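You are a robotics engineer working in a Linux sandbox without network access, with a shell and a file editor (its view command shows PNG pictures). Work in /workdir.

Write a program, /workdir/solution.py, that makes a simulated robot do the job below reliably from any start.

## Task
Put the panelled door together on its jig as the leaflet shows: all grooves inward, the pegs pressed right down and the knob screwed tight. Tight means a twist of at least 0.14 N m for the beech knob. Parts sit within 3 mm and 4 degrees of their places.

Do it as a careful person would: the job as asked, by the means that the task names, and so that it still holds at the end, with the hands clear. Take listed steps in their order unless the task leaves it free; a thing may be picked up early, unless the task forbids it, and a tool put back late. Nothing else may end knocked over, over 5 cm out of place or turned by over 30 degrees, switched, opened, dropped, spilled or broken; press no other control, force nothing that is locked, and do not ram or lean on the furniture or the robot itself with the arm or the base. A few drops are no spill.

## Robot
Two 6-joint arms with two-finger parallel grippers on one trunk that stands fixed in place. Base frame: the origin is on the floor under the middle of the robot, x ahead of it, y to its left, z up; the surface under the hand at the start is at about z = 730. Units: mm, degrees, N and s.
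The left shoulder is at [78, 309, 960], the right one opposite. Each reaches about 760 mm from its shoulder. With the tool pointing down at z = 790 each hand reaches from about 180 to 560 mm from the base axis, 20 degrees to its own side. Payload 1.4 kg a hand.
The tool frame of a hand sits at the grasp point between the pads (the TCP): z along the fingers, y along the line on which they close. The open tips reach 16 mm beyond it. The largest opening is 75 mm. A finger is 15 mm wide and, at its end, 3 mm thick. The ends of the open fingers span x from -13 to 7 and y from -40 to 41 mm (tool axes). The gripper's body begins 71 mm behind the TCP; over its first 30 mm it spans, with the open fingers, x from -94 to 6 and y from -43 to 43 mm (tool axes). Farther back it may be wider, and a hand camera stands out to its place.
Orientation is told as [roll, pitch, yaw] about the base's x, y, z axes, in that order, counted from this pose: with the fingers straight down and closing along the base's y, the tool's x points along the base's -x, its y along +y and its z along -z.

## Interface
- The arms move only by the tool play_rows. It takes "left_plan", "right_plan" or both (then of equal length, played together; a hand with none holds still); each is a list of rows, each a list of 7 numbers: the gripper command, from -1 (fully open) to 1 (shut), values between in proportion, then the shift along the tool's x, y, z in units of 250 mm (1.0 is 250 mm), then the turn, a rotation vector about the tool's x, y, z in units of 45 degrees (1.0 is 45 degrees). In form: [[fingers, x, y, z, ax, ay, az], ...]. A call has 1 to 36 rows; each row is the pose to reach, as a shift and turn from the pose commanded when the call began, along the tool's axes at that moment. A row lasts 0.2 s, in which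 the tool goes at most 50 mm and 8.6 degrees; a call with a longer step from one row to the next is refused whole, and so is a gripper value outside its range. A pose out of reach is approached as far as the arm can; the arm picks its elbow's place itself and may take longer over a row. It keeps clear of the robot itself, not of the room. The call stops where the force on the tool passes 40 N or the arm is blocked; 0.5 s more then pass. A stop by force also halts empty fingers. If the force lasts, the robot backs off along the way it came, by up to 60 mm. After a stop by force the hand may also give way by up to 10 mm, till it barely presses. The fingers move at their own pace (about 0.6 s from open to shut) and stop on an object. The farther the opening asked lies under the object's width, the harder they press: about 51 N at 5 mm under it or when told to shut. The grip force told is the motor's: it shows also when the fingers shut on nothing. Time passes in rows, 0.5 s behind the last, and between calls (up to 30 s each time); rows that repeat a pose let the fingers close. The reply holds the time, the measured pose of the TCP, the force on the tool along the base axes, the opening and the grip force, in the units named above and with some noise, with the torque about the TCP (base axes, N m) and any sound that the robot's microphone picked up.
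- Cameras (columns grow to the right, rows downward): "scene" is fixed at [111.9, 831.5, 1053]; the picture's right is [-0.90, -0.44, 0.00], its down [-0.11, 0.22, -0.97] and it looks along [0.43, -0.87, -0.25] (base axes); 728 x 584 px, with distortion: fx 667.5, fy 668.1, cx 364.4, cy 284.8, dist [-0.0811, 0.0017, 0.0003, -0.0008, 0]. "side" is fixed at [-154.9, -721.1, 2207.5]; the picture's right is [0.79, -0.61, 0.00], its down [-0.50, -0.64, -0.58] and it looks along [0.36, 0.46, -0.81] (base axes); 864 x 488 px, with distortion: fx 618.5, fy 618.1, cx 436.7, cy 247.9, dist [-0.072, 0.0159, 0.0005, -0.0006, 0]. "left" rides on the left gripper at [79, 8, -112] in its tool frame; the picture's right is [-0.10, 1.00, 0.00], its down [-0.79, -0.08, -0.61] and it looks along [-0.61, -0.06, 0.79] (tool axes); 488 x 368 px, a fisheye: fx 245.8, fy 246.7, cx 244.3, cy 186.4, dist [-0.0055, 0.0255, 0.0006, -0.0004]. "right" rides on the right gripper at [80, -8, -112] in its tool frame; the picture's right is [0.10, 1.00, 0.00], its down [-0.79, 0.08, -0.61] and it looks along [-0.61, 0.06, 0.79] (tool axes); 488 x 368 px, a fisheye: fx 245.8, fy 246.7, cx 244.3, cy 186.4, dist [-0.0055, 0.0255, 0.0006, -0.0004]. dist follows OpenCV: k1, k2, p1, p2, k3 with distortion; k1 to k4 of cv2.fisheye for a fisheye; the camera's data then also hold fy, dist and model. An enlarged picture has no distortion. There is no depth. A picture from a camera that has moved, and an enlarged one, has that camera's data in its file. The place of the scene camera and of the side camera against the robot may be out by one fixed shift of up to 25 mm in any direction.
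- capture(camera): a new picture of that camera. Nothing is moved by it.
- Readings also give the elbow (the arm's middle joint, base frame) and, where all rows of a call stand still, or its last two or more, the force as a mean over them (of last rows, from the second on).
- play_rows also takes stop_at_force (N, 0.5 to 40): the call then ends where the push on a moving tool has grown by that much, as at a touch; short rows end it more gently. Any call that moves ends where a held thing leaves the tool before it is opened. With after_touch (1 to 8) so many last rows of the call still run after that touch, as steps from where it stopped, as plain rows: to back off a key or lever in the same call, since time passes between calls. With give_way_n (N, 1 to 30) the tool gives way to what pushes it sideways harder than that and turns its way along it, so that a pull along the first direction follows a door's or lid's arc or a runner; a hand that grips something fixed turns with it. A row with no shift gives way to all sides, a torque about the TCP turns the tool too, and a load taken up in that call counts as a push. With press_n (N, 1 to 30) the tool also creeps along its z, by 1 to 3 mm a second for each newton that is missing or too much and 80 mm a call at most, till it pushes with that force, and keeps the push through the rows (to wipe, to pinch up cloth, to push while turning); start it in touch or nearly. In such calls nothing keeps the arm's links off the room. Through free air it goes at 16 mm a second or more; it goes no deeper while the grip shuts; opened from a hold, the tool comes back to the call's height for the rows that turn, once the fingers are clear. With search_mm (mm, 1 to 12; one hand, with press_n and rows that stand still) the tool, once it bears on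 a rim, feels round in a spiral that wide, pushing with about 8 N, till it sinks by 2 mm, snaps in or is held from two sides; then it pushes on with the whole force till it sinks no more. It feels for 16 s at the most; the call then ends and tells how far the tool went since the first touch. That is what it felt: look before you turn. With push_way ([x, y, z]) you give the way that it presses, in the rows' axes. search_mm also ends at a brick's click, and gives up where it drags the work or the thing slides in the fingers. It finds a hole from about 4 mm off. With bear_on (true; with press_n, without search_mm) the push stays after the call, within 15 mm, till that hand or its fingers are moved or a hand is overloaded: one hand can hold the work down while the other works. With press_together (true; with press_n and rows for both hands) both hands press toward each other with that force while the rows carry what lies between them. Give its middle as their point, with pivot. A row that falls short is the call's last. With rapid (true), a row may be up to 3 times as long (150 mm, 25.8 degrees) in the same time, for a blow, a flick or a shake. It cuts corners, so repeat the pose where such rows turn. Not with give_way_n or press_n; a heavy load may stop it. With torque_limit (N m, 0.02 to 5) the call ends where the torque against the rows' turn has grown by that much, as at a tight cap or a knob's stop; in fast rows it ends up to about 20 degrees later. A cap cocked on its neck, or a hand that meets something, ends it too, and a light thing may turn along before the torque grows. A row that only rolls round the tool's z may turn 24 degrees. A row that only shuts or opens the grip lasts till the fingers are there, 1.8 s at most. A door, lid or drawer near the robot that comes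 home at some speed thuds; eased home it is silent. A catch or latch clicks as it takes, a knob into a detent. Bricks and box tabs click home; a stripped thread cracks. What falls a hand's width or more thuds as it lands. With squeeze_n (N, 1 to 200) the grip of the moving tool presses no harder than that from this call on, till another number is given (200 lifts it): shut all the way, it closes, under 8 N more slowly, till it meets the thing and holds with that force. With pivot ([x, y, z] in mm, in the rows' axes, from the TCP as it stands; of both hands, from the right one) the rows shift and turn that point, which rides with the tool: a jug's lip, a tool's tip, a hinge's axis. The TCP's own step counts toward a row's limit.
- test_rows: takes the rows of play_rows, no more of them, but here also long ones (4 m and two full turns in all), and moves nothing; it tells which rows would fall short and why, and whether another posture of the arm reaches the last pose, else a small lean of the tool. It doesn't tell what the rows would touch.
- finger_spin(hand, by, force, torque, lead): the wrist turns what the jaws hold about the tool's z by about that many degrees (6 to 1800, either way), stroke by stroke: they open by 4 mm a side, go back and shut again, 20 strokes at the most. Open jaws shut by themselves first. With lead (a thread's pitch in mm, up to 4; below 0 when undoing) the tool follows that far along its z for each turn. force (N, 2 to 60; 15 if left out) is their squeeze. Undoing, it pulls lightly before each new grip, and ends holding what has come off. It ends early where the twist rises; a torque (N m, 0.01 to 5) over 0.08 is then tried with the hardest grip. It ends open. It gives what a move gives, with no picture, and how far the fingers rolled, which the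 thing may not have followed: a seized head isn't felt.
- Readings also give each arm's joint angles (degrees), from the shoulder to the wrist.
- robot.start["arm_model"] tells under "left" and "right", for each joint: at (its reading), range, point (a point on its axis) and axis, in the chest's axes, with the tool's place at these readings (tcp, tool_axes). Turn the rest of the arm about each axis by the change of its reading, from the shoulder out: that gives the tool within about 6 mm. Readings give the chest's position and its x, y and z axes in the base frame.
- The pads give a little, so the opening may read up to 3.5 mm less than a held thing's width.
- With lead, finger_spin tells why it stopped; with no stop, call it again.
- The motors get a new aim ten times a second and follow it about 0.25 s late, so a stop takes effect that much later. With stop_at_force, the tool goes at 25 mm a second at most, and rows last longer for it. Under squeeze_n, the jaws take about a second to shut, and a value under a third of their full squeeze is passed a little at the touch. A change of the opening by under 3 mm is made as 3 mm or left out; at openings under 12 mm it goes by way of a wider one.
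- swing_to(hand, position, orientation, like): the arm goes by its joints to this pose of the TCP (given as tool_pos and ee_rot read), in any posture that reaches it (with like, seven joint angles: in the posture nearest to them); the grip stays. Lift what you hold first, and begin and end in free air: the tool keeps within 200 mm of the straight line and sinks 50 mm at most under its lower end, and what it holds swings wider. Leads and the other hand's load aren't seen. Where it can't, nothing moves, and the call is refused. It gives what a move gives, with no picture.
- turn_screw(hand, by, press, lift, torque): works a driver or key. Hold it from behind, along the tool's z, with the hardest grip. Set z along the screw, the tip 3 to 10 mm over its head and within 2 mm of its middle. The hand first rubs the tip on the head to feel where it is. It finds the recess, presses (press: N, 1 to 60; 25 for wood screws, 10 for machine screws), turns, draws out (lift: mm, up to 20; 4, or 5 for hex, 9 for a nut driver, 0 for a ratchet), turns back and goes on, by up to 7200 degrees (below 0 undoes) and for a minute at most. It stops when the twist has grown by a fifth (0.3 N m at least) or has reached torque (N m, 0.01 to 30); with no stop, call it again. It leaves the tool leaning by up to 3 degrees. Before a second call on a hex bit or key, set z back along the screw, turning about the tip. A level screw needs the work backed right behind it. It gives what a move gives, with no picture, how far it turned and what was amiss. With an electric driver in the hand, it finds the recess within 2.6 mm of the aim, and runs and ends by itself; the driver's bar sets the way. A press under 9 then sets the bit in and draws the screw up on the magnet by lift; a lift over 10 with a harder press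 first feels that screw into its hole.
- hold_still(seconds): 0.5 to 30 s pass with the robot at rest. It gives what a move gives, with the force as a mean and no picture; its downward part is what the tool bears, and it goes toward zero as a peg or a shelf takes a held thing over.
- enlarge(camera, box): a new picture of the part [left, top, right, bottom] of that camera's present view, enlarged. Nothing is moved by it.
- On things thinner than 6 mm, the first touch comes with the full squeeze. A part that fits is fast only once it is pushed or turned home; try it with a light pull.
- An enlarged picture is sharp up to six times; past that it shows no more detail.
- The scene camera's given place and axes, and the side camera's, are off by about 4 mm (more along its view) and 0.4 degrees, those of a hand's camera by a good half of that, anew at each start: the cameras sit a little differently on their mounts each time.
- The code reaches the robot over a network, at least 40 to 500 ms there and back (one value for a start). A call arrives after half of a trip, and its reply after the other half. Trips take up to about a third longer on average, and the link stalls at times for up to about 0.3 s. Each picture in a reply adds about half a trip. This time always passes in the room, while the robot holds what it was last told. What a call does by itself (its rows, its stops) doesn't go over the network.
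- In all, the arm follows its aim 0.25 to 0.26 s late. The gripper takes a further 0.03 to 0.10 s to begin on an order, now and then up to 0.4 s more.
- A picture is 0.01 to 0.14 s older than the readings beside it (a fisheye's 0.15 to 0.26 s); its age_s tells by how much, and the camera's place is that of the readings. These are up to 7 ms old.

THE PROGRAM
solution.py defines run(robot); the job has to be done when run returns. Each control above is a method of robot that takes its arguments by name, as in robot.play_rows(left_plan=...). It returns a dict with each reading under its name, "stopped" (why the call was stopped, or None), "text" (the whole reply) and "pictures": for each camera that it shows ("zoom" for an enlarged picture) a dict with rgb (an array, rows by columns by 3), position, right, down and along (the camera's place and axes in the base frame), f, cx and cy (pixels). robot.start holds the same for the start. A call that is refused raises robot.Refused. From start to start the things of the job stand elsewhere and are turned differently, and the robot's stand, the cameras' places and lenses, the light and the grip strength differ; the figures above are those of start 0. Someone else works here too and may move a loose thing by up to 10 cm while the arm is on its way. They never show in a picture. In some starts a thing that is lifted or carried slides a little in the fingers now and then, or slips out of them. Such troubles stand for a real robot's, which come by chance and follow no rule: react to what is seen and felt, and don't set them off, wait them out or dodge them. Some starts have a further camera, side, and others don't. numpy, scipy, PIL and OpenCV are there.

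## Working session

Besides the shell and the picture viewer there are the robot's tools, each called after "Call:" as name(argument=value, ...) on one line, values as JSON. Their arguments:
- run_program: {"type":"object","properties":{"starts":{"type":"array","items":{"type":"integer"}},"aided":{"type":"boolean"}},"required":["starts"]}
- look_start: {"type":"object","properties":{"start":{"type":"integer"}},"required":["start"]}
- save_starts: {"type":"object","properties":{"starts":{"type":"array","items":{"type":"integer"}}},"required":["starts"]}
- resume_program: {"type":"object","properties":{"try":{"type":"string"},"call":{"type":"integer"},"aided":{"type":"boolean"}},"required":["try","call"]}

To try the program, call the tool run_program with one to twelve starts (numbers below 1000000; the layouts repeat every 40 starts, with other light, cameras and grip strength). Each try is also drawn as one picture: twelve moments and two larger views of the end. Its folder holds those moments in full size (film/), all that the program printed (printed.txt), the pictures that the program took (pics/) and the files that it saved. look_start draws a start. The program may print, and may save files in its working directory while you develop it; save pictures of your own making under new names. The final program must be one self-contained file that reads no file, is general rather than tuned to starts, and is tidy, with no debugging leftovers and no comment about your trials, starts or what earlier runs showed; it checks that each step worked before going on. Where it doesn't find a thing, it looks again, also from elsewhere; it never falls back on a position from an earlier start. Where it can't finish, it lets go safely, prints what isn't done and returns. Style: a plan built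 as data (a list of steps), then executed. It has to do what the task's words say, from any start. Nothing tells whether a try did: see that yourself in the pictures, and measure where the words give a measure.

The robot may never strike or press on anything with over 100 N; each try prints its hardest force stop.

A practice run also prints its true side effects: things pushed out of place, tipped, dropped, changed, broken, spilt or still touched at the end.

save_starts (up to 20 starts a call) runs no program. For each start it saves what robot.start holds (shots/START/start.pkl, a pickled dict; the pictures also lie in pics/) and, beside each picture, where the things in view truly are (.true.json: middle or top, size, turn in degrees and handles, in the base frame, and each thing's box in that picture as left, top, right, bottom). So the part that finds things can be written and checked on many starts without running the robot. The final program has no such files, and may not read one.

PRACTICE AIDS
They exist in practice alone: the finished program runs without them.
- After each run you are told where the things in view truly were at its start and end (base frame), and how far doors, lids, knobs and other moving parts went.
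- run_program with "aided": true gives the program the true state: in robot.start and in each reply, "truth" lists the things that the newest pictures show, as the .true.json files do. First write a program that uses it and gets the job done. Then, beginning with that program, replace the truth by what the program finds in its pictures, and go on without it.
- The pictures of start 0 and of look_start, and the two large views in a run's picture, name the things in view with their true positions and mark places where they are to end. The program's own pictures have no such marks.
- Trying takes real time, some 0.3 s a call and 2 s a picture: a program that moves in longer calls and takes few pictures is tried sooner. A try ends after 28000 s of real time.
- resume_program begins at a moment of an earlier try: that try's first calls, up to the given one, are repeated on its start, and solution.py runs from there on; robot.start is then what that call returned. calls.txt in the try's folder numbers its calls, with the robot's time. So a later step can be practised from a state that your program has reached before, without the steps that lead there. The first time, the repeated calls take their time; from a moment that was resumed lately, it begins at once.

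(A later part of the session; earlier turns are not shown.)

```bash
cd /workdir; cat dev/src/7_job.py
```

```text
# ------------------------------------------------------------------ the job

KIT = ["knob stile", "middle rail", "end rail", "end rail", "long muntin", "short muntin",
       "long panel", "long panel", "short panel", "short panel", "knob"]
GRIP_FORCE, LIGHT_GRIP = 40, 6
TIGHT = 0.2    # N m on the knob: the 0.14 that is asked for, and a margin for the reading
# Ever stronger efforts to slide a part that sticks: how far the aim leads it, and by how many mm and degrees it is wagged.
WAGS = [(10, 0, 0), (12, 2, 0.5), (14, 3, 1.5), (16, 4, 2), (18, 5, 3), (22, 6, 3)]
# Where a peg or the knob is tapped down, around the seat as it was seen, till it drops in.
TAPS = np.r_[np.zeros((3, 3)), ring(1.2, 0, 5), ring(2.3, 0, 8)]
TRIES = 5


def misplacement(thing):
    """How far a part is from its goal: the larger of its shift in mm and its turn in units of 4/3 degrees."""
    turn = wrap(yaw_of(thing.T) - yaw_of(thing.goal), thing.shape.period)
    return max(np.linalg.norm(thing.T[:2, 3] - thing.goal[:2, 3]), 0.75 * abs(turn))


class Job:
    def __init__(self, robot):
        self.robot, self.world = robot, World()
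        self.arms = [Arm(robot, self.world, name) for name in ("left", "right")]
        hinge = self.world.add_thing("hinge stile", flat(69, 0, 90), 1)
        hinge.goal, hinge.fixed = hinge.T, True
        for kind in KIT:
            self.world.add_thing(kind, np.eye(4), 0).lost = True

    def use(self, arm):
        """Give this arm the board for itself."""
        for other in self.arms:
            other.idle = other is not arm
            if other.idle:
                other.park()
        return arm

    def inspect(self, point, distance=200, yaws=(0, 90, -90), details=()):
        """Look at a point with whichever hand sees it best."""
        point = np.asarray(point, float)
        options = [(*arm.viewpoint(point, distance, yaws), arm) for arm in self.arms]
        _, T, arm = min(options, key=lambda option: option[0])
        if T is None:
            raise Trouble("no hand can see that place")
        self.use(arm).travel(T)
        return arm, arm.look(*details)

    def find_jig(self):
        world = self.world
        views = {name: View(picture) for name, picture in self.robot.start["pictures"].items()}
        for arm in self.arms:
            views[arm.name].hide_gripper(arm.mount.T, arm.gap)
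        world.find_board(views.values())
        for arm in self.arms:
            look = [views[arm.name]] if arm.command is None else arm.shoot()
            for y in (100, 0, 200, None):
                if world.first_fit(arm, look):
                    break
                T = None if y is None else arm.viewpoint(np.array([30, y * arm.side, 0]), 370, (0, 45, -45))[1]
                if T is None:
                    raise Trouble("the jig was not found")
                self.use(arm).travel(T)
                look = arm.shoot()
        for x, y in PEG_RACK:
            world.add_thing("peg", flat(x, y, 0, 2), 0.7)

    def search(self, near=(0, 300)):
        """Look over the board, from that place outward, till every part is found."""
        spots = sorted(((0, y) for y in (305, 100, -100, -305)), key=lambda spot: abs(spot[1] - near[1]))
        views = []
        for (x, y), distance, yaws in [(spot, 325, (90, -90, 0)) for spot in spots] + [(spot, 270, (0, 45, -45)) for spot in spots]:
            if not any(thing.lost for thing in self.world.things):
                return
            arm, _ = self.inspect((x, y, 10), distance, yaws)
            views += arm.views
            self.world.find_lost(views[-2:])
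        missing = [thing.kind for thing in self.world.things if thing.lost]
        if missing:
            raise Trouble("not found: " + ", ".join(missing))

    # -- taking and laying down

    def pick(self, grasp):
        """Take a thing with this grasp and lift it clear. Tells whether it is in the hand."""
        arm, thing, world = self.use(grasp.arm), grasp.thing, self.world
        _, planned, lean = grasp.pick_cost(arm.obstacles(thing))
        turn, back = inv(thing.T) @ planned, grasp.rise * planned[:3, :3] @ (0, -math.tan(lean * RAD), 1)
        arm.set_gap(grasp.gap)
        arm.travel(moved(grasp.tool(planned, lean), *back))
        fit = arm.look()[thing]
        if thing.lost or fit.poor or np.abs(thing.T @ turn - planned)[:2].dot((40, 40, 0, 1)).max() > 8:
            return False
        tool = grasp.tool(thing.T @ turn, lean)
        arm.settle(tool, 1.2, lead=arm.line(arm.pose(), moved(tool, *(0.1 * back)), 6))
        arm.set_gap(0, squeeze_n=GRIP_FORCE)
        if not -4.5 < arm.gap - grasp.width < 2:
            arm.set_gap(grasp.gap)
            arm.slide(moved(tool, *back))
            world.disturb(thing, 5)
            return False
        world.attach(thing, arm, turn)
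        off, across = inv(grasp.hold @ thing.T), grasp.hold[:3, 1]    # the pads centre the thing and square it
        off = pose(off[:3, 3] - across * (off[:3, 3] @ across), across * (turn_of(off) @ across))
        thing.T, arm.load, arm.grasp = inv(off @ grasp.hold), thing, grasp
        world.blur(thing.index, np.multiply((0.4, 0.4, 0.3, 0.6, 0.6, 0.5), 1 + abs(lean) / 3))
        arm.slide(moved(tool, *back))
        return True

    def check_load(self, grasp, *details):
        """Look how the thing sits in the fingers."""
        arm, load, world = grasp.arm, grasp.thing, self.world
        if arm.gap < grasp.width - 5:
            arm.load, load.hand, load.lost = None, None, True
            raise Trouble(f"the {load.kind} slipped out of the fingers")
        arm.views = arm.shoot(details)
        before, results = world.save(), []
        for spread in (1, 4, 8):
            world.blur(load.index, grasp.slip * spread)
            fit = world.take_in(arm, arm.views)[load]
            if fit.share > 0.8 and fit.worst > 0.5 or fit.count < 25 and spread == 1:
                return
            results.append((spread / 50 - fit.share, world.save()))
            world.restore(before)
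        world.restore(cheapest(results)[1])

    def bring(self, grasp, T, height=2.0):
        """Carry the load to rest this high over T."""
        arm = grasp.arm
        arm.travel(arm.holding(moved(T, z=height + 8)))
        self.check_load(grasp)
        arm.settle(arm.holding(moved(T, z=height)), tries=1)
        self.check_load(grasp)

    def release(self, grasp, room=20.0):
        """Let go of the load, which lies on something, draw the hand up and look at it."""
        arm, thing = grasp.arm, grasp.thing
        arm.play([arm.q - SETTLING_BIAS] * 2)
        T = thing.pose()
        arm.set_gap(min(75, grasp.width + room), squeeze_n=200)
        arm.load = None
        self.world.put(thing, flat(T[0, 3], T[1, 3], yaw_of(T)), np.multiply(1.5, LYING))
        arm.slide(moved(arm.pose(), z=grasp.rise), 4)
        return arm.look()[thing]

    def put_down(self, grasp, T):
        arm = grasp.arm
        T = grasp.strain([T], arm.obstacles(), grasp.gap)[1][0]
        self.bring(grasp, T)
        arm.play(arm.shaken(arm.aim(arm.holding(T), (0, 0, -2))))
        self.release(grasp)

    def take(self, thing, stations):
        """Get the thing into a hand that can bring it through the stations. Gives the grasp, and the stations turned to suit."""
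        for _ in range(8):
            if thing.hand is not None:
                grasp = thing.hand.grasp
                cost, turned = grasp.work_cost(stations, grasp.arm.obstacles())
                if cost < math.inf:
                    return grasp, turned
                self.lay_aside(grasp)
            if thing.lost:
                self.search(thing.T[:2, 3])
            cost, grasp, via = plan_grasp(self.arms, thing, stations)
            if cost == math.inf:
                raise Trouble(f"no hand can take the {thing.kind} to its place")
            if self.pick(grasp):
                self.check_load(grasp)
                if via is not None:
                    self.put_down(grasp, via)
        raise Trouble(f"the {thing.kind} could not be taken")

    def spare_places(self, thing):
        """Free places outside the work area, the nearest first."""
        here = thing.pose()
        places = [T for T in free_places(self.arms[0], thing, self.arms[0].obstacles(thing)) if not in_the_way(thing, T)]
        return sorted(places, key=lambda T: np.linalg.norm(T[:2, 3] - here[:2, 3]) + abs(wrap(yaw_of(T) - yaw_of(here), 180)))

    def lay_aside(self, grasp):
        things = grasp.arm.obstacles()
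        T = next((T for T in self.spare_places(grasp.thing) if grasp.strain([T], things, grasp.gap)[0] < 6), None)
        if T is None:
            raise Trouble(f"there is no room to lay the {grasp.thing.kind} down")
        self.put_down(grasp, T)

    def clear_way(self):
        """Find what is lost, and take loose parts out of the work area."""
        self.search()
        for thing in self.world.things:
            if thing.kind in KIT and thing.goal is None and in_the_way(thing, thing.pose()):
                self.lay_aside(self.take(thing, self.spare_places(thing)[:1])[0])

    # -- sliding parts together

    def stir(self, mm):
        """The parts of the door may have shifted."""
        for thing in self.world.things:
            if thing.goal is not None and thing.hand is None:
                self.world.disturb(thing, mm)

    def feed(self, grasp, start, end, beyond):
        """Slide the load along the board from start to end, wagging it where it sticks. Tells whether it got there.

        The grip is light, so the load stays flat however the soft wrist gives. The aim may lie so far beyond the end.
        """
        arm, load, hold = grasp.arm, grasp.thing, inv(grasp.thing.T)
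        arm.play(arm.shaken(arm.aim(start @ hold, (0, 0, -2.5))))
        if not grasp.round:
            arm.set_gap(0, squeeze_n=LIGHT_GRIP)
        stalls, trim, origin = 0, 0.0, (start @ hold)[0, 3]

        def aim(x, lead, y=0.0, yaw=0.0):
            return arm.aim(moved(start, x + 0.5 * lead, y + trim) @ flat(0, 0, yaw) @ hold, (0.1 * lead, 0, -2))

        while stalls < len(WAGS):
            (lead, sway, turn), was, x = WAGS[stalls], load.pose()[0, 3], arm.pose()[0, 3] - origin
            lead = min(lead + 12 * (x > 15 and not stalls), end[0, 3] + beyond + 2 * stalls - was)
            phases = np.arange(16 if stalls else 6 + lead // 3) * math.pi / 4
            rows = [aim(x, lead * min(1, (k + 1) / (3 + lead / 4)), sway * math.sin(a), -turn * math.cos(a)) for k, a in enumerate(phases)]
            arm.play(arm.trembling(rows + [aim(x, lead)]))
            self.stir(0.4)
            self.check_load(grasp)
            if load.pose()[0, 3] > end[0, 3] - (1.0 if beyond > 5 else 4.0):
                return True
            stalls = 0 if load.pose()[0, 3] > was + 3 else stalls + 1
            trim = np.clip(trim + 0.6 * (start[1, 3] - load.pose()[1, 3]), -3, 3)
        return False

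    def withdraw(self, grasp, start):
        """Slide the load back out of the door and let it lie there."""
        arm = grasp.arm
        T = arm.holding(moved(start, -4))
        arm.play(arm.trembling([arm.aim(U, (-0.5, 0, -1.5)) for U in blend(arm.pose(), T, 4 + rows_between(arm.pose(), T, 3, 2))]))
        self.stir(1.5)
        self.check_load(grasp)
        self.release(grasp, 12)

    def nudge(self, thing, goal):
        """Push a lying thing on along x with shut fingers; the push ends short of the goal rather than beyond it."""
        _, arm, touch = plan_push(self.arms, thing, thing.T[1, 3], goal)
        if arm is None:
            raise Trouble(f"no hand can push the {thing.kind}")
        touch, behind = moved(touch, arm.play_of_tip - thing.T[0, 3]), moved(touch, -6)
        self.use(arm).set_gap(0, squeeze_n=200)
        arm.travel(moved(behind, z=22))
        arm.look()
        arm.settle(behind, tries=1, lead=arm.line(arm.pose(), moved(behind, z=3), 6))
        tip = inv(touch) @ (*touch[:2, 3], 10, 1)
        x, aim = thing.T[0, 3] - 3, goal[0, 3] - 1.5
        for _ in range(6):
            arm.play(arm.trembling(arm.line(arm.pose(), moved(touch, aim), 2.5) + [arm.aim(moved(touch, aim))] * 3, 1.0))
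            x = max(x, (arm.pose() @ tip)[0] - touch[0, 3])
            if x > goal[0, 3] - 0.6:
                break
            aim += min(0.8 * (goal[0, 3] - x), 3)
        self.world.put(thing, moved(thing.T, max(0, x - thing.T[0, 3])), np.multiply(1.5, LYING))
        self.stir(0.3)
        back = moved(arm.pose(), -6)
        arm.follow(arm.line(arm.pose(), back, 2) + arm.line(back, moved(back, -4, 0, 24), 6))
        arm.look()
        arm.play_of_tip = np.clip(arm.play_of_tip + 0.7 * (x - thing.T[0, 3]), -1, 3)

    def choose(self, kind, goal, stations):
        """The part that is meant for this goal: of those not yet used, the easiest to bring there."""
        alike = [t for t in self.world.things if t.kind == kind]
        free = [t for t in alike if t.goal is not None and np.abs(t.goal - goal)[:2, 3].max() < 20] or [t for t in alike if t.goal is None]
        thing = min(free, key=lambda t: plan_grasp(self.arms, t, stations)[0]) if len(free) > 1 else free[0]
        thing.goal = goal
        return thing

    def slide_in(self, kind, goal, entry, let_go):
        """Slide a part in along x from entry. It is let go at let_go, and pushed on with the fingertips if that is short."""
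        goal = flat(*goal)
        stations = [moved(goal, x - goal[0, 3]) for x in (entry, let_go)]
        thing = self.choose(kind, goal, stations)
        if not thing.fixed:
            if thing.hand is None:
                self.clear_way()
            grasp, (start, end) = self.take(thing, stations)
            self.bring(grasp, start)
            held_home = let_go == goal[0, 3]
            if not self.feed(grasp, start, end, 8 if held_home else 1):
                self.withdraw(grasp, start)
                raise Trouble(f"the {kind} sticks")
            self.release(grasp, 20 if held_home else 9)
            thing.fixed = True
        for _ in range(4):
            if thing.T[0, 3] < goal[0, 3] - 1.3:
                self.nudge(thing, goal)
        if thing.T[0, 3] < goal[0, 3] - 3:
            raise Trouble(f"the {kind} does not go home")

    # -- pegs and knob

    def part(self, kind):
        return next(thing for thing in self.world.things if thing.kind == kind)

    def set_in(self, thing, stile, spot, mouth, depth):
        """Take a peg or the knob and tap it down on its seat, a spot on a stile, till it drops in by about that depth.

        A touch beside the seat tells its height in the fingers, and each landing corrects the next aim.
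        Gives the grasp, and the tool's pose as a function of the load's height.
        """
        def seat(z, yaw=0.0):
            return flat(*apply(stile.T, (*spot, 0))[:2], yaw, z)

        grasp, (over, _) = self.take(thing, [seat(mouth + 14), seat(mouth - depth)])
        arm, trim, top = grasp.arm, np.zeros(3), stile.shape.holes[0][2]
        beside = np.array([0, -np.sign(spot[0]) * (12 + 0.6 * grasp.width), 0])

        def tool(z):
            return arm.holding(seat(z, yaw_of(over)))

        def tap(aside, high, low):
            arm.tap(*(moved(tool(z), *(aside + trim)) for z in (high, low)))
            miss = seat(0)[:2, 3] + aside[:2] - thing.pose()[:2, 3]
            trim[:2] = (trim[:2] + 0.6 * miss).clip(-4, 4)

        for k, aside in enumerate(np.tile(TAPS, (2, 1))):
            if k % 8 == 0:
                arm.travel(moved(tool(mouth + 14), *beside))
                self.stir(0.5)
                self.check_load(grasp)
                tap(beside, top + 12, top - 8)
                self.world.blur(thing.index, (0.3, 0, 1.5, 0, 0, 0))
                self.world.rests_at(thing, top - 0.5)
                self.check_load(grasp, seat(top)[:3, 3] + beside / 2)
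                arm.slide(moved(tool(mouth + 10), *beside))
            tap(aside, mouth + 12, mouth - depth)
            if thing.pose()[2, 3] < mouth - 2.8:
                return grasp, tool
        raise Trouble(f"the {thing.kind} does not find its seat")

    def press_peg(self, stile, hole):
        stile = self.part(stile)
        spot = stile.shape.holes[hole][:2]
        seat = flat(*apply(stile.T, (*spot, 0))[:2])
        peg = self.choose("peg", seat, [moved(seat, z=z) for z in (34, 14)])
        if not peg.fixed:
            self.sink_peg(peg, stile, spot)
        arm = next(arm for arm in self.arms if not arm.idle)
        for _ in range(3):
            if "snap" not in arm.heard:
                self.press_top(arm, peg)
        if "snap" not in arm.heard or peg.T[2, 3] > PEG_HOME + 3:
            raise Trouble("the peg is not right down")

    def sink_peg(self, peg, stile, spot):
        """Work a peg down through the stile and the tenon, and press it as hard as the grip holds."""
        grasp, tool = self.set_in(peg, stile, spot, 20, 7)
        arm = grasp.arm
        closing = stile.kind == "knob stile"    # a push toward the fence keeps that stile's joints closed
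        arm.heard = ""
        for push, radius in ((4, 0), (10, 3), (16, 6), (24, 6)):
            heights = np.linspace(peg.pose()[2, 3] - 2, PEG_HOME - 1 - push / 4, 12)
            path = ring(radius, 0, 12, closing * push) * np.minimum(np.arange(1, 13) / 3, 1)[:, None]
            arm.follow([arm.aim(moved(tool(z), *p)) for z, p in zip(heights, path)])
            if not PEG_HOME + 6 < peg.pose()[2, 3] < 16:
                break
        if peg.pose()[2, 3] > PEG_HOME + 6:
            raise Trouble("the peg does not go down")
        arm.press(tool(peg.pose()[2, 3]), (5, 9, 13), closing)
        arm.set_gap(grasp.gap, squeeze_n=200)
        arm.load = None
        self.world.put(peg, flat(*apply(stile.T, (*spot, 0))[:2], 0, PEG_HOME), (0.2, 0.2, 3, 0, 0, 0))
        peg.fixed = True
        arm.slide(moved(arm.pose(), z=grasp.rise + 3), 4)
        arm.look(apply(peg.T, (0, 0, 30)))

    def press_top(self, arm, peg):
        """Press on the top of a peg with shut fingertips."""
        arm.set_gap(0)
        tips = apply(arm.pose(), [(x, 0, TIP) for x in (0, 2.5, 5)])
        T, trim = moved(arm.pose(), *(apply(peg.T, (0, 0, 34)) - tips[np.argmin(tips[:, 2] - (0, 0.2, 0))])), np.zeros(3)
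        for _ in range(5):
            arm.tap(moved(T, *trim[:2], 10), moved(T, *trim[:2], -6))
            miss = T[:3, 3] - arm.pose()[:3, 3]
            if np.linalg.norm(miss[:2]) < 1.5 and miss[2] < 4:
                break
            trim += 0.6 * miss
        arm.press(arm.pose(), (8, 14, 20, 25, 30, 35))
        arm.slide(moved(T, z=14), 4)
        arm.look(apply(peg.T, (0, 0, 30)))

    def set_knob(self):
        stile, knob = self.part("knob stile"), self.part("knob")
        grasp, tool = self.set_in(knob, stile, (STUD, 0), 32, 9)
        arm = grasp.arm
        arm.play(arm.shaken(arm.aim(tool(25), (0, 0, -3))))
        if knob.pose()[2, 3] > 28:
            raise Trouble("the knob does not go on its stud")
        arm.play(arm.shaken(arm.aim(tool(26)), 4, 1.2))
        arm.set_gap(grasp.gap)
        arm.load, knob.fixed = None, True
        self.world.put(knob, flat(*apply(stile.T, (STUD, 0, 0))[:2], 0, 24), (0.2, 0.2, 0, 0, 0, 0))
        arm.slide(moved(arm.pose(), z=grasp.rise), 4)

    def screw_knob(self):
        """Spin the knob down with a light grip, tighten it with a firm one, and push the door's joints shut by it."""
        stile, knob = self.part("knob stile"), self.part("knob")
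        _, grasp, first, sweep = plan_spin(self.arms, knob)
        arm, squeeze, twist = self.use(grasp.arm), 15, 0.0

        def tool(turn, x=0.0, y=0.0):
            return grasp.tool(flat(stile.goal[0, 3] + x, STUD + y, first - turn, knob.T[2, 3]))

        def grip(force):
            arm.set_gap(0, squeeze_n=force)
            if abs(arm.gap - grasp.width + 1) > 3:
                raise Trouble("the knob is not on its stud")

        def shut_joints(turn):
            wag = [tool(turn, 0, size * (-1) ** (k // 2)) for k, size in enumerate(np.linspace(5, 0, 12))]
            arm.play(arm.trembling([arm.aim(T, (min(2 * k + 2, 7), 0, 0)) for k, T in enumerate(wag)]
                                   + [arm.aim(tool(turn), (force, 0, 0)) for force in (7, 7, 5, 3, 1, 0.5)]))

        def regrip(turn, force):
            arm.set_gap(grasp.gap)
            arm.follow([arm.aim(tool(a)) for a in np.linspace(turn, 0, 2 + turn // 8)[1:]])
            self.stir(0.7)
            arm.look()
            if np.abs(arm.pose() - tool(0))[:3, 3].max() > 3.5:
                arm.settle(tool(0), tries=1)
            grip(force)

        arm.set_gap(grasp.gap)
        arm.travel(moved(tool(0), z=grasp.rise))
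        arm.look()
        arm.settle(tool(0), lead=arm.line(arm.pose(), moved(tool(0), z=3), 6))
        grip(squeeze)
        for _ in range(3600 // sweep):
            firm = squeeze > 15
            turn = 40 if firm else sweep
            angles = np.linspace(0, turn, 10 if firm else 2 + turn // 8)[1:]
            arm.follow([arm.aim(tool(a), (firm * min(a / 3, 4), 0, -1.5)) for a in angles])
            twist = arm.reply[arm.name + "_moment"][2]
            if firm:
                shut_joints(turn - 1)
            if firm and twist > TIGHT:
                break
            knob.T = moved(knob.T, z=-min(turn / 360, knob.T[2, 3] - 20))
            squeeze = max(squeeze + 7, 25) if twist > 0.065 else 15
            regrip(turn, squeeze)
        else:
            raise Trouble("the knob does not get tight")
        print(f"The knob is tight at {twist:.2f} N m.")
        arm.set_gap(grasp.gap)
        arm.slide(moved(arm.pose(), z=grasp.rise), 4)
        self.stir(1)
        arm.look()
        if misplacement(stile) > 2:
            raise Trouble("the door's joints are not shut")

    # -- beginning, mishaps and end

    def check_door(self):
        """Look at both ends of the door: every part has to be at its place."""
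        self.stir(0.5)
        for y in (90, -90):
            self.inspect((-12, y, 15), 240)
        astray = [t.kind for t in self.world.things if t.goal is not None and not t.shape.round and misplacement(t) > 3]
        if astray:
            raise Trouble("not at their places: " + ", ".join(astray))

    def attempt(self, name, step, arguments):
        """Do a step, beginning it again where it goes wrong."""
        for tries_left in reversed(range(TRIES)):
            try:
                return step(self, **arguments)
            except (Trouble, self.robot.Refused) as trouble:
                if not tries_left:
                    raise
                print(f"{name}: {trouble}. Trying again.")
                self.free_hands()

    def free_hands(self):
        """Open and raise each hand that is down among the parts without a load."""
        for arm in self.arms:
            if arm.load is None and arm.pose()[2, 3] < 60:
                arm.resume()
                if arm.gap > 3:
                    arm.set_gap(arm.gap + 10)
                arm.slide(moved(arm.pose(), z=70 - arm.pose()[2, 3]), 4)

    def finish(self):
        """Lay down what is still held, and take the hands away."""
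        for arm in self.arms:
            try:
                if arm.load is not None:
                    self.lay_aside(arm.grasp)
                self.free_hands()
                arm.park()
            except (Trouble, self.robot.Refused) as trouble:
                print(f"The {arm.name} hand is not clear: {trouble}.")
```

```bash
cd /workdir; cat dev/src/6_grasp.py dev/src/8_plan.py; cat dev/harness.py; cat solution.py
```

```text
# ------------------------------------------------------------------ choosing a grasp

PAD = np.array([1.0, 0.0, 9.0])    # the middle of the pads' contact with a part, in the tool frame
# Things that are held by a round part: its diameter, and the fingertips' height over the thing's bottom.
ROUND_GRIPS = {"peg": (10, 24), "knob": (30, 13), "knob stile": (6, 21.5)}
TILTS = (0, -8, 8, -16, 16, -24, 24, -32, -40)


def lowest_tip(T, gap):
    return min(apply(T, finger_corners(gap, sign).reshape(-1, 3))[:, 2].min() for sign in (-1, 1))


def cheapest(options, size=2):
    """The tuple with the lowest cost at its head."""
    return min(options, key=lambda option: option[0], default=(math.inf,) + (None,) * (size - 1))


class Grasp:
    """One way for an arm to hold a thing: fingers across its width, so far along it, the hand tilted along it."""

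    def __init__(self, arm, thing, flip, offset, tilt):
        self.arm, self.thing, self.offset, self.tilt, self.round = arm, thing, offset, tilt, thing.kind in ROUND_GRIPS
        self.width, self.level = ROUND_GRIPS.get(thing.kind, (thing.shape.width, 3.5))
        self.gap, self.rise = min(75.0, self.width + 20), thing.shape.height + 12 - self.level
        G = flat(offset, 0, flip) @ pose(turn=(0, tilt, 0)) @ TOOL_DOWN @ pose(-PAD)
        self.hold = moved(G, z=self.level - lowest_tip(G, 0))
        self.awkward = (tilt / 14) ** 2 + (0 if self.round else (offset / (0.2 * thing.shape.length)) ** 2)
        self.slip = np.array((0.3, 0.1, 0.6, 0.4, 1.0, 1.0) if self.round else (1.0, 0.1, 0.6, 0.3, 1.5, 0.2))

    @staticmethod
    def options(arms, thing):
        shape = thing.shape
        flips, offsets = range(0, shape.period, 180), [k * shape.length / 10 for k in (0, -1, 1, -2, 2)]
        if thing.kind in ROUND_GRIPS:
            flips, offsets = range(0, shape.period, 15), [0 if shape.round else STUD]
        return [Grasp(arm, thing, *choice) for arm in arms for choice in itertools.product(flips, offsets, TILTS)]

    def tool(self, T, lean=0.0):
        """The tool's pose for the thing at T. A leaning hand reaches farther, and tips the thing as it grips."""
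        if not lean:
            return T @ self.hold
        G = pose((0, 0, 10), (lean, 0, 0)) @ moved(self.hold, z=-10)
        return T @ G @ pose((0, 0, (2 - lowest_tip(G, self.gap - 6)) / G[2, 2]))

    def strain(self, stations, things, gap, lean=0.0):
        """The cost of having the thing at these poses, and those poses, turned as suits best if the thing allows."""
        shape, best = self.thing.shape, (math.inf, None)
        turned = [[T @ flat(0, 0, turn) for T in stations] for turn in range(0, 360, shape.period)]
        for cost, poses in sorted(((max(self.arm.stretch(self.tool(T, lean)) for T in poses), poses) for poses in turned), key=lambda o: o[0]):
            if cost < best[0]:
                room = min(self.arm.clearance(self.tool(T, lean), gap, things) for T in poses)
                best = cheapest([best, (cost + max(0, 7 - room) / 3 if room > 1 else math.inf, poses)])
        return best

    def pick_cost(self, things):
        """The cost of taking the thing where it lies, its pose for that, and the least lean that does it."""
        most = 0 if self.round else 9 if "panel" in self.thing.kind else 19
        for step in (0, 1, -1, 2, -2, 3, -3, 4, -4, 5, -5)[:11 if most else 1]:
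            cost, poses = self.strain([self.thing.T], things, self.gap, most * step / 5)
            if cost < math.inf:
                return self.awkward + cost + (20 + 2 * abs(step) if step else 0), poses[0], most * step / 5
        return math.inf, None, 0

    def work_cost(self, stations, things):
        if self.thing.kind == "knob" and self.tilt:
            return math.inf, None
        cost, poses = self.strain(stations, things, self.width + 5)
        return self.awkward + cost, poses


def free_places(arm, thing, things):
    """Poses on the board where the thing could lie with room around it."""
    outline = thing.shape.edges[::3]
    for x, y in itertools.product(range(-150, 150, 30), range(-330, 331, 55)):
        for yaw in range(0, thing.shape.period, 45):
            points = apply(flat(x, y, yaw), outline)
            if (np.abs(points[:, :2]) < (171, 395)).all() and arm.room(points, np.zeros(len(points)), things) > 14:
                yield flat(x, y, yaw)


def in_the_way(thing, T):
    """Whether a thing lying at T reaches into the area in which the door is put together."""
    x, y, _ = apply(T, thing.shape.edges).T
    return ((x < 90) & (np.abs(y) < 174)).any()


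def plan_grasp(arms, thing, stations):
    """The best grasp of the thing on its way to the stations: cost, grasp, and the place for a regrasp or None."""
    things = arms[0].obstacles(thing)
    grasps = Grasp.options(arms, thing)
    picks = [(g.pick_cost(things)[0], g) for g in grasps]
    works = [(g.work_cost(stations, things)[0], g) for g in grasps]
    best = cheapest([(pick + work, g, None) for (pick, g), (work, _) in zip(picks, works) if pick < 20], 3)
    if best[0] > (19 if thing.kind == "peg" else 9):
        picks, works = ([o for arm in arms for o in sorted((o for o in options if o[1].arm is arm and o[0] < math.inf), key=lambda o: o[0])[:6]]
                        for options in (picks, works))
        for T in free_places(arms[0], thing, things):
            cost = 7 + (np.linalg.norm(T[:2, 3] - thing.T[:2, 3]) + np.linalg.norm(T[:2, 3] - stations[0][:2, 3])) / 300
            if cost + cheapest(picks)[0] + cheapest(works)[0] < best[0]:
                down, grasp = cheapest([(c + g.strain([T], things, g.gap)[0], g) for c, g in picks if cost + c + cheapest(works)[0] < best[0]])
                up = [c + g.strain([T], things, g.gap)[0] for c, g in works if cost + down + c < best[0]]
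                best = cheapest([best, (cost + down + min(up, default=math.inf), grasp, T)])
    return best


def plan_push(arms, thing, y, goal):
    """The best way to push a thing along x to its goal with shut fingers at y: cost, arm, the tool's pose at first touch."""
    things, (points, _), options = arms[0].obstacles(thing), hand_points(0), []
    way = goal[0, 3] - thing.T[0, 3]
    for arm, yaw, tilt, lean in itertools.product(arms, (-90, 90), TILTS[:7], (0, -10, 10, -20, 20)):
        T = pose(turn=(0, lean, 0)) @ flat(0, 0, yaw) @ pose(turn=(0, tilt, 0)) @ TOOL_DOWN @ pose(-PAD)
        T = moved(T, apply(thing.T, thing.shape.edges)[:, 0].min() - 25, y, 4 - lowest_tip(T, 0))
        cost = (tilt / 14) ** 2 + (lean / 8) ** 2
        if cost < cheapest(options)[0] and arm.reach(moved(T, 25 + way)) is not None:
            for _ in range(4):
                T = moved(T, distances(thing.shape, thing.T, apply(T, points)).min())
            cost += max(arm.stretch(moved(T, x)) for x in (-7, way + 2))
            room = min(arm.clearance(moved(T, x), 0, things) for x in (-7, way))
            options.append((cost + max(0, 7 - room) / 3 if room > 1 else math.inf, arm, T))
    return cheapest(options, 3)


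def plan_spin(arms, knob):
    """The best way to turn the knob clockwise in strokes: cost, grasp, the yaw at which a stroke begins, and its angle."""
    things, options = arms[0].obstacles(knob), []
    for arm in arms:
        grasp = Grasp(arm, knob, 0, 0, 0)
        tools = {yaw: grasp.tool(flat(*knob.T[:2, 3], yaw, 18)) for yaw in range(0, 360, 15)}
        costs = {yaw: arm.stretch(T) if arm.clearance(T, grasp.gap, things) > 2 else math.inf for yaw, T in tools.items()}
        for first, sweep in itertools.product(tools, (150, 120, 90, 60)):
            rolls = [arm.joints_for(tools[(first - a) % 360]) for a in (0, sweep)]
            cost = max(costs[(first - a) % 360] for a in range(0, sweep + 1, 15))
            if cost < math.inf and abs(rolls[0][5] - rolls[1][5]) < sweep + 40:
                options.append((cost + 300 / sweep, grasp, first, sweep))
    if not options:
        raise Trouble("no hand can turn the knob")
    return cheapest(options)


# ------------------------------------------------------------------ the plan

# Each step: what it does, the method, and the method's arguments. Goals are (x, y, yaw) on the board.
PLAN = [
    ("finding the jig", Job.find_jig, {}),
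    ("finding the parts", Job.search, {}),
    ("middle rail", Job.slide_in, dict(kind="middle rail", goal=(-11.5, 26, 0), entry=-43, let_go=-11.5)),
    ("right end rail", Job.slide_in, dict(kind="end rail", goal=(-11.5, -140, 0), entry=-43, let_go=-11.5)),
    ("left end rail", Job.slide_in, dict(kind="end rail", goal=(-11.5, 140, 180), entry=-43, let_go=-11.5)),
    ("first short panel", Job.slide_in, dict(kind="short panel", goal=(27, 82, 90), entry=-106, let_go=9)),
    ("first long panel", Job.slide_in, dict(kind="long panel", goal=(27, -56, 90), entry=-106, let_go=9)),
    ("short muntin", Job.slide_in, dict(kind="short muntin", goal=(-11.5, 82, 90), entry=-93, let_go=-30)),
    ("long muntin", Job.slide_in, dict(kind="long muntin", goal=(-11.5, -56, 90), entry=-93, let_go=-30)),
    ("second short panel", Job.slide_in, dict(kind="short panel", goal=(-50, 82, 90), entry=-106, let_go=-68)),
    ("second long panel", Job.slide_in, dict(kind="long panel", goal=(-50, -56, 90), entry=-106, let_go=-68)),
    ("knob stile", Job.slide_in, dict(kind="knob stile", goal=(-92.5, 0, 90), entry=-124, let_go=-92.5)),
    ("left peg of the knob stile", Job.press_peg, dict(stile="knob stile", hole=1)),
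    ("left peg of the hinge stile", Job.press_peg, dict(stile="hinge stile", hole=1)),
    ("right peg of the knob stile", Job.press_peg, dict(stile="knob stile", hole=0)),
    ("right peg of the hinge stile", Job.press_peg, dict(stile="hinge stile", hole=0)),
    ("knob on its stud", Job.set_knob, {}),
    ("knob screwed tight", Job.screw_knob, {}),
    ("check of the door", Job.check_door, {}),
]


def run(robot):
    job, todo = Job(robot), list(PLAN)
    try:
        while todo:
            job.attempt(*todo[0])
            todo.pop(0)
        print("The door is put together.")
    except (Trouble, robot.Refused) as trouble:
        print(f"Stopped: {trouble}. Not done: {'; '.join(name for name, _, _ in todo)}.")
    job.finish()
"""Development wrapper: logs calls, saves overlays and snapshots for resume_program."""
import os,sys,time,pickle,copy
os.environ.setdefault('OMP_NUM_THREADS','1')
import numpy as np
import core,dbg
from core import *
np.set_printoptions(precision=2,suppress=True,linewidth=200)
class Tap:
    def __init__(s,robot): s.r=robot;s.start=robot.start;s.Refused=robot.Refused;s.n=0;s.t=0;s.log=[];s.truth=robot.start.get('truth')
    def __getattr__(s,k):
        f=getattr(s.r,k)
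        def g(**kw):
            s.n+=1;r=f(**kw);s.t=r.get('time',s.t)
            if r.get('truth'): s.truth=r['truth']
            s.log.append((s.n,k,kw,{a:b for a,b in r.items() if a!='pictures'}))
            if r.get('stopped') or r.get('heard'): (note if r.get('heard')=='snap' else say)('  !!',k,r.get('stopped'),r.get('heard'))
            return r
        return g
TAP=None
def say(*a): print(f'[{TAP.n} {TAP.t:.0f}s]',*a,flush=True)
def ab(k): return ''.join(w[0] for w in k.split())
def fmt(T): return '(%.1f %.1f %.1f|%.1f %.1f %.1f)'%(*T[:3,3],*turn_of(T@flat(0,0,-yaw_of(T)))[:2],yaw_of(T))
def dump(job,name):
    objs=[job]+job.arms;keep=[o.robot for o in objs];rep=[(a.reply,getattr(a,'views',None)) for a in job.arms];ed=job.world.__dict__.pop('edges',None)
    for o in objs: o.robot=None
    for a in job.arms: a.reply={k:v for k,v in a.reply.items() if k!='pictures'};a.views=None
    sh={t:t.shape for t in job.world.things}
    for t in sh: t.shape=None
    pickle.dump(job,open(name,'wb'))
    for t in sh: t.shape=sh[t]
    for o,k in zip(objs,keep): o.robot=k
    for a,(r,v) in zip(job.arms,rep): a.reply,a.views=r,v
    job.world.edges=ed
def snap(job,tag=''):
    dump(job,f'snap_{TAP.n}.pkl');say('SNAP',tag)
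def load(path,robot=None):
    job=pickle.load(open(path,'rb'))
    for o in [job]+job.arms: o.robot=robot
    for t in job.world.things: t.shape=SHAPES[t.kind]
    class R: start=pickle.load(open('/workdir/shots/0/start.pkl','rb'))
    fresh=Job(R)
    for o,f in zip([job,job.world]+job.arms+job.world.things,[fresh,fresh.world]+fresh.arms+[fresh.world.jig]*30):
        for k,v in vars(f).items(): vars(o).setdefault(k,v)
    return job
VERBOSE=0;OVERLAY=True;LINES=[]
def note(*a):
    LINES.append(f'[{TAP.n} {TAP.t:.0f}s] '+' '.join(map(str,a)))
    if VERBOSE: print(LINES[-1],flush=True)
def say(*a):
    LINES.append(f'[{TAP.n} {TAP.t:.0f}s] '+' '.join(map(str,a)));print(LINES[-1],flush=True)
_take=core.World.take_in
def take_in(W,arm,views):
    T0=arm.pose();f=_take(W,arm,views);D=arm.pose()[:3,3]-T0[:3,3]
    if TAP is None: return f
    bad=' '.join(f'{ab(k.kind)}:{v.count}/{v.share:.2f}/{v.worst:.1f}' for k,v in f.items() if (v.count>15 and (v.share<.8 or v.worst<.6) or k is arm.load or k is FOCUS[0]) and k.kind!='board')
    t=arm.load or FOCUS[0]
    note(' look',arm.name[0],fmt(arm.pose()@TOOL_DOWN),'corr',D.round(1),bad,(('L' if arm.load else 'F')+fmt(t.pose())) if t else '',np.array(arm.reply[arm.name+'_ft_force']),arm.gap)
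    if OVERLAY: dbg.save(dbg.overlay(W,arm,views,1.3),f'look_{TAP.n:04d}.jpg')
    return f
core.World.take_in=take_in
FOCUS=[None]
def trace(name,show):
    f=getattr(core.Job,name)
    def g(self,*a,**k):
        note('>',name,show(*a,**k));r=f(self,*a,**k)
        if isinstance(r,bool): note('<',name,r)
        return r
    setattr(core.Job,name,g)
def _g(g,*a,**k): FOCUS[0]=g.thing;return f'{g.thing.kind} {g.arm.name} off{g.offset:.0f} tilt{g.tilt}'
for n in ('pick','put_down','feed','release'): trace(n,_g)
_tap=core.Arm.tap
def _tp(a,hi,lo):
    _tap(a,hi,lo);L=a.load.T if a.load else np.eye(4);note('  tap aim',(lo@L)[:3,3].round(1),'got',(a.pose()@L)[:3,3].round(1),a.reply[a.name+'_ft_force'])
core.Arm.tap=_tp
trace('nudge',lambda t,*a,**k:t.kind)
_att=core.Job.attempt
def attempt(job,name,step,args):
    k=[p[0] for p in PLAN].index(name);dump(job,f'snap_{TAP.n}.pkl');n0=TAP.n;t0=TAP.t
    note('=====',k,name)
    _att(job,name,step,args)
    note('DONE',k,name,f'(from {n0})',fmt(FOCUS[0].pose()) if FOCUS[0] else '');SUM.append(f'{k}@{n0}');flush()
core.Job.attempt=attempt
SUM=[]
core.print=lambda *a: say(*a)
def steps(robot,run=None,n=0,first=0,last=99,tries=None):
    """Run PLAN[first:last], from the start or from a snapshot."""
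    r=tap(robot,n)
    if tries: core.TRIES=tries
    try:
        job=load(f'/workdir/runs/{run}/snap_{n}.pkl',r) if run else Job(r)
        for p in PLAN[first:last]: job.attempt(*p)
        snap(job)
        if last>=len(PLAN): job.finish()
    except (Trouble,robot.Refused) as e: say('TROUBLE',e);snap(job)
    finally: finish()
def flush():
    pickle.dump(TAP.log,open('log.pkl','wb'));open('trace.txt','w').write('\n'.join(LINES)+'\n')
def tap(robot,n=0):
    global TAP
    TAP=Tap(robot);TAP.n=n;return TAP
T0=time.time()
def finish():
    print('real %.0f s'%(time.time()-T0),' '.join(SUM));flush()
def things(job):
    for t in job.world.things[2:]: print('  ',t.kind,'LOST' if t.lost else fmt(t.pose()))
import sys;sys.path.insert(0,'/workdir/dev')
from harness import *
def run(robot):
    steps(robot,tries=3)
```

```bash
cd /workdir; cat dev/src/4_filter.py
```

```text
# ------------------------------------------------------------------ what is known of the world

LYING = (1, 1, 0, 0, 0, 1)    # how a thing that lies flat can move
JOINT_TYPICAL = np.array([10, 30, 85, 65, 90, 0], float)
# Spread of each joint's error in degrees: offset, gain, sag, slow drift and play.
JOINT_ERRORS = np.array([[2.2] * 6, [0.5] * 6, [0, 0.6, 0.6, 0.6, 0.3, 0], [0.12] * 6, [0.04, 0.04, 0.04, 0.08, 0.08, 0.1]])


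class Frame:
    """A pose that the filter estimates."""

    def __init__(self, T):
        self.T, self.index = T, None

    def pose(self):
        return self.T

    def shift(self, d):
        self.T = self.T @ pose(d[:3], d[3:])


class Thing(Frame):
    """A part or a fixture. While a hand holds it, T is its pose in that hand's tool frame."""

    def __init__(self, kind, T):
        super().__init__(T)
        self.kind, self.shape = kind, SHAPES[kind]
        self.hand = self.goal = None
        self.fixed = self.lost = False

    def pose(self):
        return self.T if self.hand is None else self.hand.pose() @ self.T

    def jacobian(self, size):
        A = np.zeros((6, size)) if self.hand is None else self.hand.jacobian(size)
        A[:, self.index] += adjoint(self.pose())
        return A


class ArmModel:
    """Where an arm's tool and camera truly are, given its joint readings."""

    def __init__(self, world, side, tool, camera):
        self.world, self.side = world, side
        self.shoulder = pose((60, 300 * side, 960))
        self.root = world.add(Frame(self.shoulder), [1.2] * 3 + [0.15] * 3)
        self.mount = world.add(Frame(inv(tool) @ camera), [2.0] * 3 + [0.25] * 3)
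        self.errors, self.index = np.zeros_like(JOINT_ERRORS), None
        world.add(self, JOINT_ERRORS.ravel())
        self.q, self.gap, self.tool = inverse(side, tool), 75.0, None

    def shift(self, d):
        self.errors = self.errors + d.reshape(-1, 6)
        self.tool = None

    def basis(self, q):
        T, points, axes = chain(self.side, q)
        lever = np.cross(apply(T, (-44, 0, -110)) - points, (0, 0, -1))
        sag = (lever * axes).sum(1) / 300 - (0, 1.2, 0.8, 0, 0, 0)
        return np.array([np.ones(6), (q - JOINT_TYPICAL) / 100, sag, np.ones(6), np.ones(6)])

    def stand(self):
        return self.world.base.T @ self.root.T @ inv(self.shoulder)

    def joint_errors(self, q):
        return (self.errors * self.basis(q)).sum(0)

    def pose_at(self, q):
        return self.stand() @ forward(self.side, q + self.joint_errors(q))

    def pose(self):
        if self.tool is None:
            self.tool = self.pose_at(self.q)
        return self.tool

    def camera(self):
        return self.pose() @ self.mount.T

    def joints_for(self, T):
        """The joint readings at which the tool is truly at T, or None."""
        q = inverse(self.side, inv(self.stand()) @ T)
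        return None if q is None else q - self.joint_errors(q - self.errors[0])

    def jacobian(self, size):
        A, stand, basis = np.zeros((6, size)), self.stand(), self.basis(self.q)
        _, points, axes = chain(self.side, self.q + (self.errors * basis).sum(0))
        axes = axes @ stand[:3, :3].T * RAD
        twists = np.c_[np.cross(apply(stand, points), axes), axes].T
        A[:, self.index] = np.tile(twists, len(basis)) * basis.ravel()
        A[:, self.world.base.index] = adjoint(self.world.base.T)
        A[:, self.root.index] = adjoint(self.world.base.T @ self.root.T)
        return A

    def camera_jacobian(self, size):
        A = self.jacobian(size)
        A[:, self.mount.index] += adjoint(self.camera())
        return A

    def set_reading(self, tool):
        q = inverse(self.side, tool)
        if q is not None:
            travel = np.abs(q - self.q).sum()
            for row, length in ((3, 80.0), (4, 1.0)):
                keep = math.exp(-travel / length)
                self.errors[row] *= keep
                self.world.blur(self.index[6 * row:6 * row + 6], JOINT_ERRORS[row] * math.sqrt(1 - keep ** 2), keep)
            self.q, self.tool = q, None


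class World:
    """A Kalman filter over the robot's stand, the arms' errors and the poses of all things."""

    def __init__(self):
        self.blocks, self.things, self.P = [], [], np.zeros((0, 0))
        self.random = np.random.default_rng(0)
        self.base = self.add(Frame(np.eye(4)), [15, 15, 3, 0.05, 0.05, 1.5])
        self.board, self.jig = self.add_thing("board", np.eye(4), 0), self.add_thing("jig", np.eye(4), 0)
        self.board.fixed = self.jig.fixed = True
        self.base.shape = SHAPES["pedestal"]

    def add(self, item, sigma):
        size, sigma = len(self.P), np.asarray(sigma, float)
        item.index = np.arange(size, size + len(sigma))
        self.P = np.pad(self.P, (0, len(sigma)))
        self.P[item.index, item.index] = sigma ** 2
        self.blocks.append(item)
        return item

    def add_thing(self, kind, T, sigma):
        self.things.append(self.add(Thing(kind, T), np.multiply(sigma, LYING)))
        return self.things[-1]

    def blur(self, index, sigma, keep=1.0):
        self.P[index] *= keep
        self.P[:, index] *= keep
        self.P[index, index] += np.asarray(sigma, float) ** 2

    def put(self, thing, T, sigma, hand=None):
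        """Start a thing's estimate afresh at T."""
        thing.hand, thing.lost = hand, False
        thing.T = T if hand is None else inv(hand.pose()) @ T
        self.blur(thing.index, sigma, 0.0)

    def attach(self, thing, hand, turn):
        """From now on the thing rides with this hand; its frame is turned by turn, which leaves its looks the same."""
        size, T = len(self.P), thing.pose() @ turn
        F = np.eye(size)
        F[thing.index] = np.linalg.solve(adjoint(T), thing.jacobian(size) - hand.jacobian(size))
        thing.hand, thing.T, self.P = hand, inv(hand.pose()) @ T, F @ self.P @ F.T

    def disturb(self, thing, mm):
        """A lying thing may have been pushed by about this much."""
        self.blur(thing.index, np.multiply((mm, mm, 0, 0, 0, min(mm * 100 / thing.shape.length, 2 * mm)), LYING))

    def shift(self, d):
        for item in self.blocks:
            item.shift(d[item.index])

    def rests_at(self, thing, z):
        """Take in that the thing's bottom was felt to be at this height."""
        A, (x, y, now) = thing.jacobian(len(self.P)), thing.pose()[:3, 3]
        row = A[2] + y * A[3] - x * A[4]
        gain = self.P @ row / (row @ self.P @ row + 0.3 ** 2)
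        self.shift(gain * (z - now))
        self.P = self.P - np.outer(gain, row @ self.P)

    def known(self):
        return [thing for thing in self.things if not thing.lost]

    def align(self, edges, A, P):
        """Search widely for the twist A x that lays these edges on the picture; give x and what is left of P."""
        lever = np.array([1, 1, 1, 200, 200, 200])[:, None]
        variance, axes = np.linalg.eigh((lever * A) @ P @ (lever * A).T)
        change = P @ (lever * A).T @ axes / np.sqrt(variance.clip(1e-6))    # of x, for one sigma along each axis
        lines = [e.linearise() for e in edges]
        J = np.concatenate([line[1] for line in lines]) @ A @ change
        width = np.percentile(np.linalg.norm(J, axis=1), 80)
        if width < 0.7:
            return np.zeros(len(P)), P
        reach = round(min(3.5 * width + 2, 45))
        rise = np.concatenate([e.view.edge_profiles(line[0], e.normals, reach)[1] for e, line in zip(edges, lines)])
        rise = (rise / max(np.percentile(rise.max(1), 60), 5)).clip(0, 1) ** 2
        keep = self.random.permutation(len(J))[:350]
        J, rise, best = J[keep], rise[keep], np.zeros((1, 6))
        for jitter in (1.1, 0.5, 0.25, 0.12, 0.06, 0.03):
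            blur = max(0.4 * jitter * width, 0.6)
            wide = cv2.dilate(rise, np.ones((1, 2 * int(2 * blur) + 1), np.uint8))
            wide = np.pad(cv2.GaussianBlur(wide, (0, 1), 2 * blur), ((0, 0), (1, 1)))
            trials = np.r_[best, best[np.arange(1500) % len(best)] + jitter * self.random.normal(size=(1500, 6))]
            column = (2 * (trials @ J.T + reach) + 1.5).clip(0, wide.shape[1] - 1).astype(int)
            score = wide[np.arange(len(J)), column].sum(1) * 40 / (len(J) + 20) - 0.25 * (trials ** 2).sum(1)
            best = trials[np.argsort(-score)[:40]]
        return change @ best[0], P - change @ change.T

    def normal_equations(self, arm, edges, scale):
        """Information and gradient of the robust edge fit."""
        size = len(self.P)
        eye, H, b = arm.camera_jacobian(size), np.zeros((size, size)), np.zeros(size)
        for e in edges:
            px, J, per_mm = e.linearise()
            miss = (px * e.normals).sum(1) - e.found
            noise = np.hypot(0.3, 0.25 * per_mm) * np.where(e.sharp, 1, 2.5)
            weight = (e.strength / e.view.contrast).clip(0, 1) ** 2 / (1 + (miss / (scale * noise)) ** 2) ** 2
            weight /= noise ** 2 * (2 + len(miss) / 25)
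            A = e.body.jacobian(size) - eye
            H += A.T @ (J.T @ (J * weight[:, None])) @ A
            b += A.T @ (J.T @ (weight * miss))
        return H, b

    def fit(self, arm, views, offset=(0, 0)):
        """Take in one look of an arm's camera. The search starts offset by so many mm. Gives each thing's agreement."""
        size, things, wide = len(self.P), self.known(), views[0]
        for view in views:
            view.free[:] = 1
            view.hide_gripper(arm.mount.T, arm.gap)

        def gather(view):
            fingers = finger_edges(view, things, arm) if arm.gap > 74 else []
            return expected_edges(view, things + [self.base], things), fingers

        def advance(step):
            self.shift(step)
            total[:] += step
            for view in views:
                view.camera = arm.camera()

        total, P = np.zeros(size), self.P
        A = arm.camera_jacobian(size)[:2]
        advance(P @ A.T @ np.linalg.solve(A @ P @ A.T, offset))
        edges, fingers = gather(wide)
        groups = [([e for e in edges if e.body.hand is None], self.board)] + [([e], e.body) for e in fingers + edges]
        for group, body in groups:
            if sum(len(e.points) for e in group) >= 8:
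                step, P = self.align(group, body.jacobian(size) - arm.camera_jacobian(size), P)
                advance(step)
        H = np.zeros((size, size))
        for used, reach, scales in ((views[:1], 4, (6, 4, 3)), (views, 3, (4, 3, 2.5)), (views, 2, (2.5, 2.5))):
            edges = [e for view in used for e in sum(gather(view), [])]
            for e in edges:
                e.search(round(max(reach, 0.6 * reach * e.view.f[0] / wide.f[0])))
            for view in used:
                view.contrast = max(6, 0.5 * np.percentile(np.concatenate([[0]] + [e.strength for e in edges if e.view is view]), 70))
            for scale in scales:
                H, b = self.normal_equations(arm, edges, scale)
                advance(self.P @ np.linalg.solve(np.eye(size) + H @ self.P, H @ total - b) - total)
        P = self.P @ np.linalg.inv(np.eye(size) + H @ self.P)
        self.P = (P + P.T) / 2
        self.edges = edges
        return {thing: Agreement([e for e in edges if e.body is thing]) for thing in things}

    def first_fit(self, arm, views):
        """Fit an arm's first look, searching from several offsets. Tells whether the jig was recognised."""
        before, results = self.save(), []
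        for offset in itertools.product((0, -30, 30), (0, -40, 40)):
            fits = self.fit(arm, views, offset)
            results.append((sum(fit.hits - 0.5 * fit.count for fit in fits.values()), offset))
            self.restore(before)
        fits = self.fit(arm, views, max(results)[1])
        found = fits[self.jig].count > 30 and fits[self.jig].share > 0.8 and fits[self.board].hits > 35
        if not found:
            self.restore(before)
        return found

    def take_in(self, arm, views):
        """Fit a look; things that don't fit where they were get a wider search, or are given up as lost."""
        before = self.save()
        fits = self.fit(arm, views)
        doubtful = [t for t, fit in fits.items() if fit.poor and not t.fixed and t.hand is None]
        if doubtful:
            found = {t: self.settle(t, views, t.T, 4) for t in doubtful}
            self.restore(before)
            for thing, (fit, T) in found.items():
                if fit.good and fit.hits > fits[thing].hits:
                    self.put(thing, T, np.multiply(1.5, LYING))
                elif fits[thing].share < 0.3 and fits[thing].count > 40:
                    thing.lost = True
            fits = self.fit(arm, views)
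        return fits

    def save(self):
        return self.P.copy(), [dict(vars(item)) for item in self.blocks]

    def restore(self, saved):
        self.P = saved[0].copy()
        for item, fields in zip(self.blocks, saved[1]):
            vars(item).update(fields)

    def settle(self, thing, views, T, sigma):
        """Try a lying thing near pose T in views whose cameras are known; gives the agreement and the pose."""
        trial = Thing(thing.kind, T)
        things = [t for t in self.known() if t is not thing] + [trial]
        for spread in (sigma, 1.0):
            edges = [e for view in views for e in expected_edges(view, things + [self.base], [trial])]
            if edges:
                prior = np.diag(np.multiply((spread, spread, 0, 0, 0, spread * 100 / max(trial.shape.length, 100)), LYING) ** 2)
                trial.shift(self.align(edges, adjoint(trial.T), prior)[0])
        for e in edges:
            e.search(3)
        return Agreement(edges), trial.T

    def find_board(self, views):
        """A first guess at the board: a dark rectangle on the light table."""
        grid = level_grid((160, 800), (-650, 650), 750, 5)
        _, T = best_match(plan_map(views, grid, [self.base]), grid, 480, range(-20, 21, 2), board_zones)
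        self.base.T = inv(moved(T, z=750))

    def find_lost(self, views):
        """Search these views for the things that are lost, the largest first."""
        grid = level_grid((-200, 200), (-430, 430), 15, 2)
        image = plan_map(views, grid, [self.base], footprint(self.board.shape, flat(0, 0), grid, -6))
        for thing in 2 * sorted(self.things, key=lambda t: (t.lost, -t.shape.length * t.shape.width)):
            if thing.lost and thing.kind != "peg":
                yaws = [0] if thing.shape.round else range(0, 180, 5)
                untried, results = np.ones(image.shape, bool), []
                for _ in range(3):
                    score, T = best_match(image * untried, grid, thing.shape.length / 2 + 20, yaws, part_zones(thing.shape))
                    if score > 0.38:
                        untried &= ~footprint(thing.shape, T, grid)
                        results += [self.settle(thing, views, T @ flat(0, 0, turn), 4) for turn in range(0, thing.shape.period, 180)]
                results = [(fit, T) for fit, T in results if fit.good and fit.sides > 2 + (thing.shape.length < 300)]
                if results:
                    self.put(thing, max(results, key=lambda r: r[0].share)[1], np.multiply(1.5, LYING))
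            if not thing.lost and thing is not self.board and thing.hand is None:
                image[footprint(thing.shape, thing.T, grid, 3)] = -0.3


class Agreement:
    """How well a thing's expected edges were found: in all, and on the worst of the sides in sight."""

    def __init__(self, edges):
        hits, side = [np.zeros(0, bool)], [np.zeros(0, int)]
        for e in edges:
            px, J, per_mm = e.linearise()
            near = np.abs((px * e.normals).sum(1) - e.found) < np.where(e.sharp, 0.5, 2.0) + 0.7 * per_mm
            x, y = (J[:, :3] @ e.body.pose()[:3, :2]).T
            hits.append(near & (e.strength > 0.35 * e.view.contrast))
            side.append(np.where(np.abs(x) > np.abs(y), x > 0, 2 + (y > 0)))
        hits, side = np.concatenate(hits), np.concatenate(side)
        shares = [hits[side == k].mean() for k in range(4) if (side == k).sum() >= 5]
        self.count, self.hits, self.sides = len(hits), hits.sum(), len(shares)
        self.share = self.hits / max(self.count, 1)
        self.worst = min(shares, default=self.share)
        self.good = self.count >= 15 and self.share > 0.7 and self.worst > 0.35
        self.poor = self.count >= 25 and (self.share < 0.6 or self.worst < 0.2)
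```

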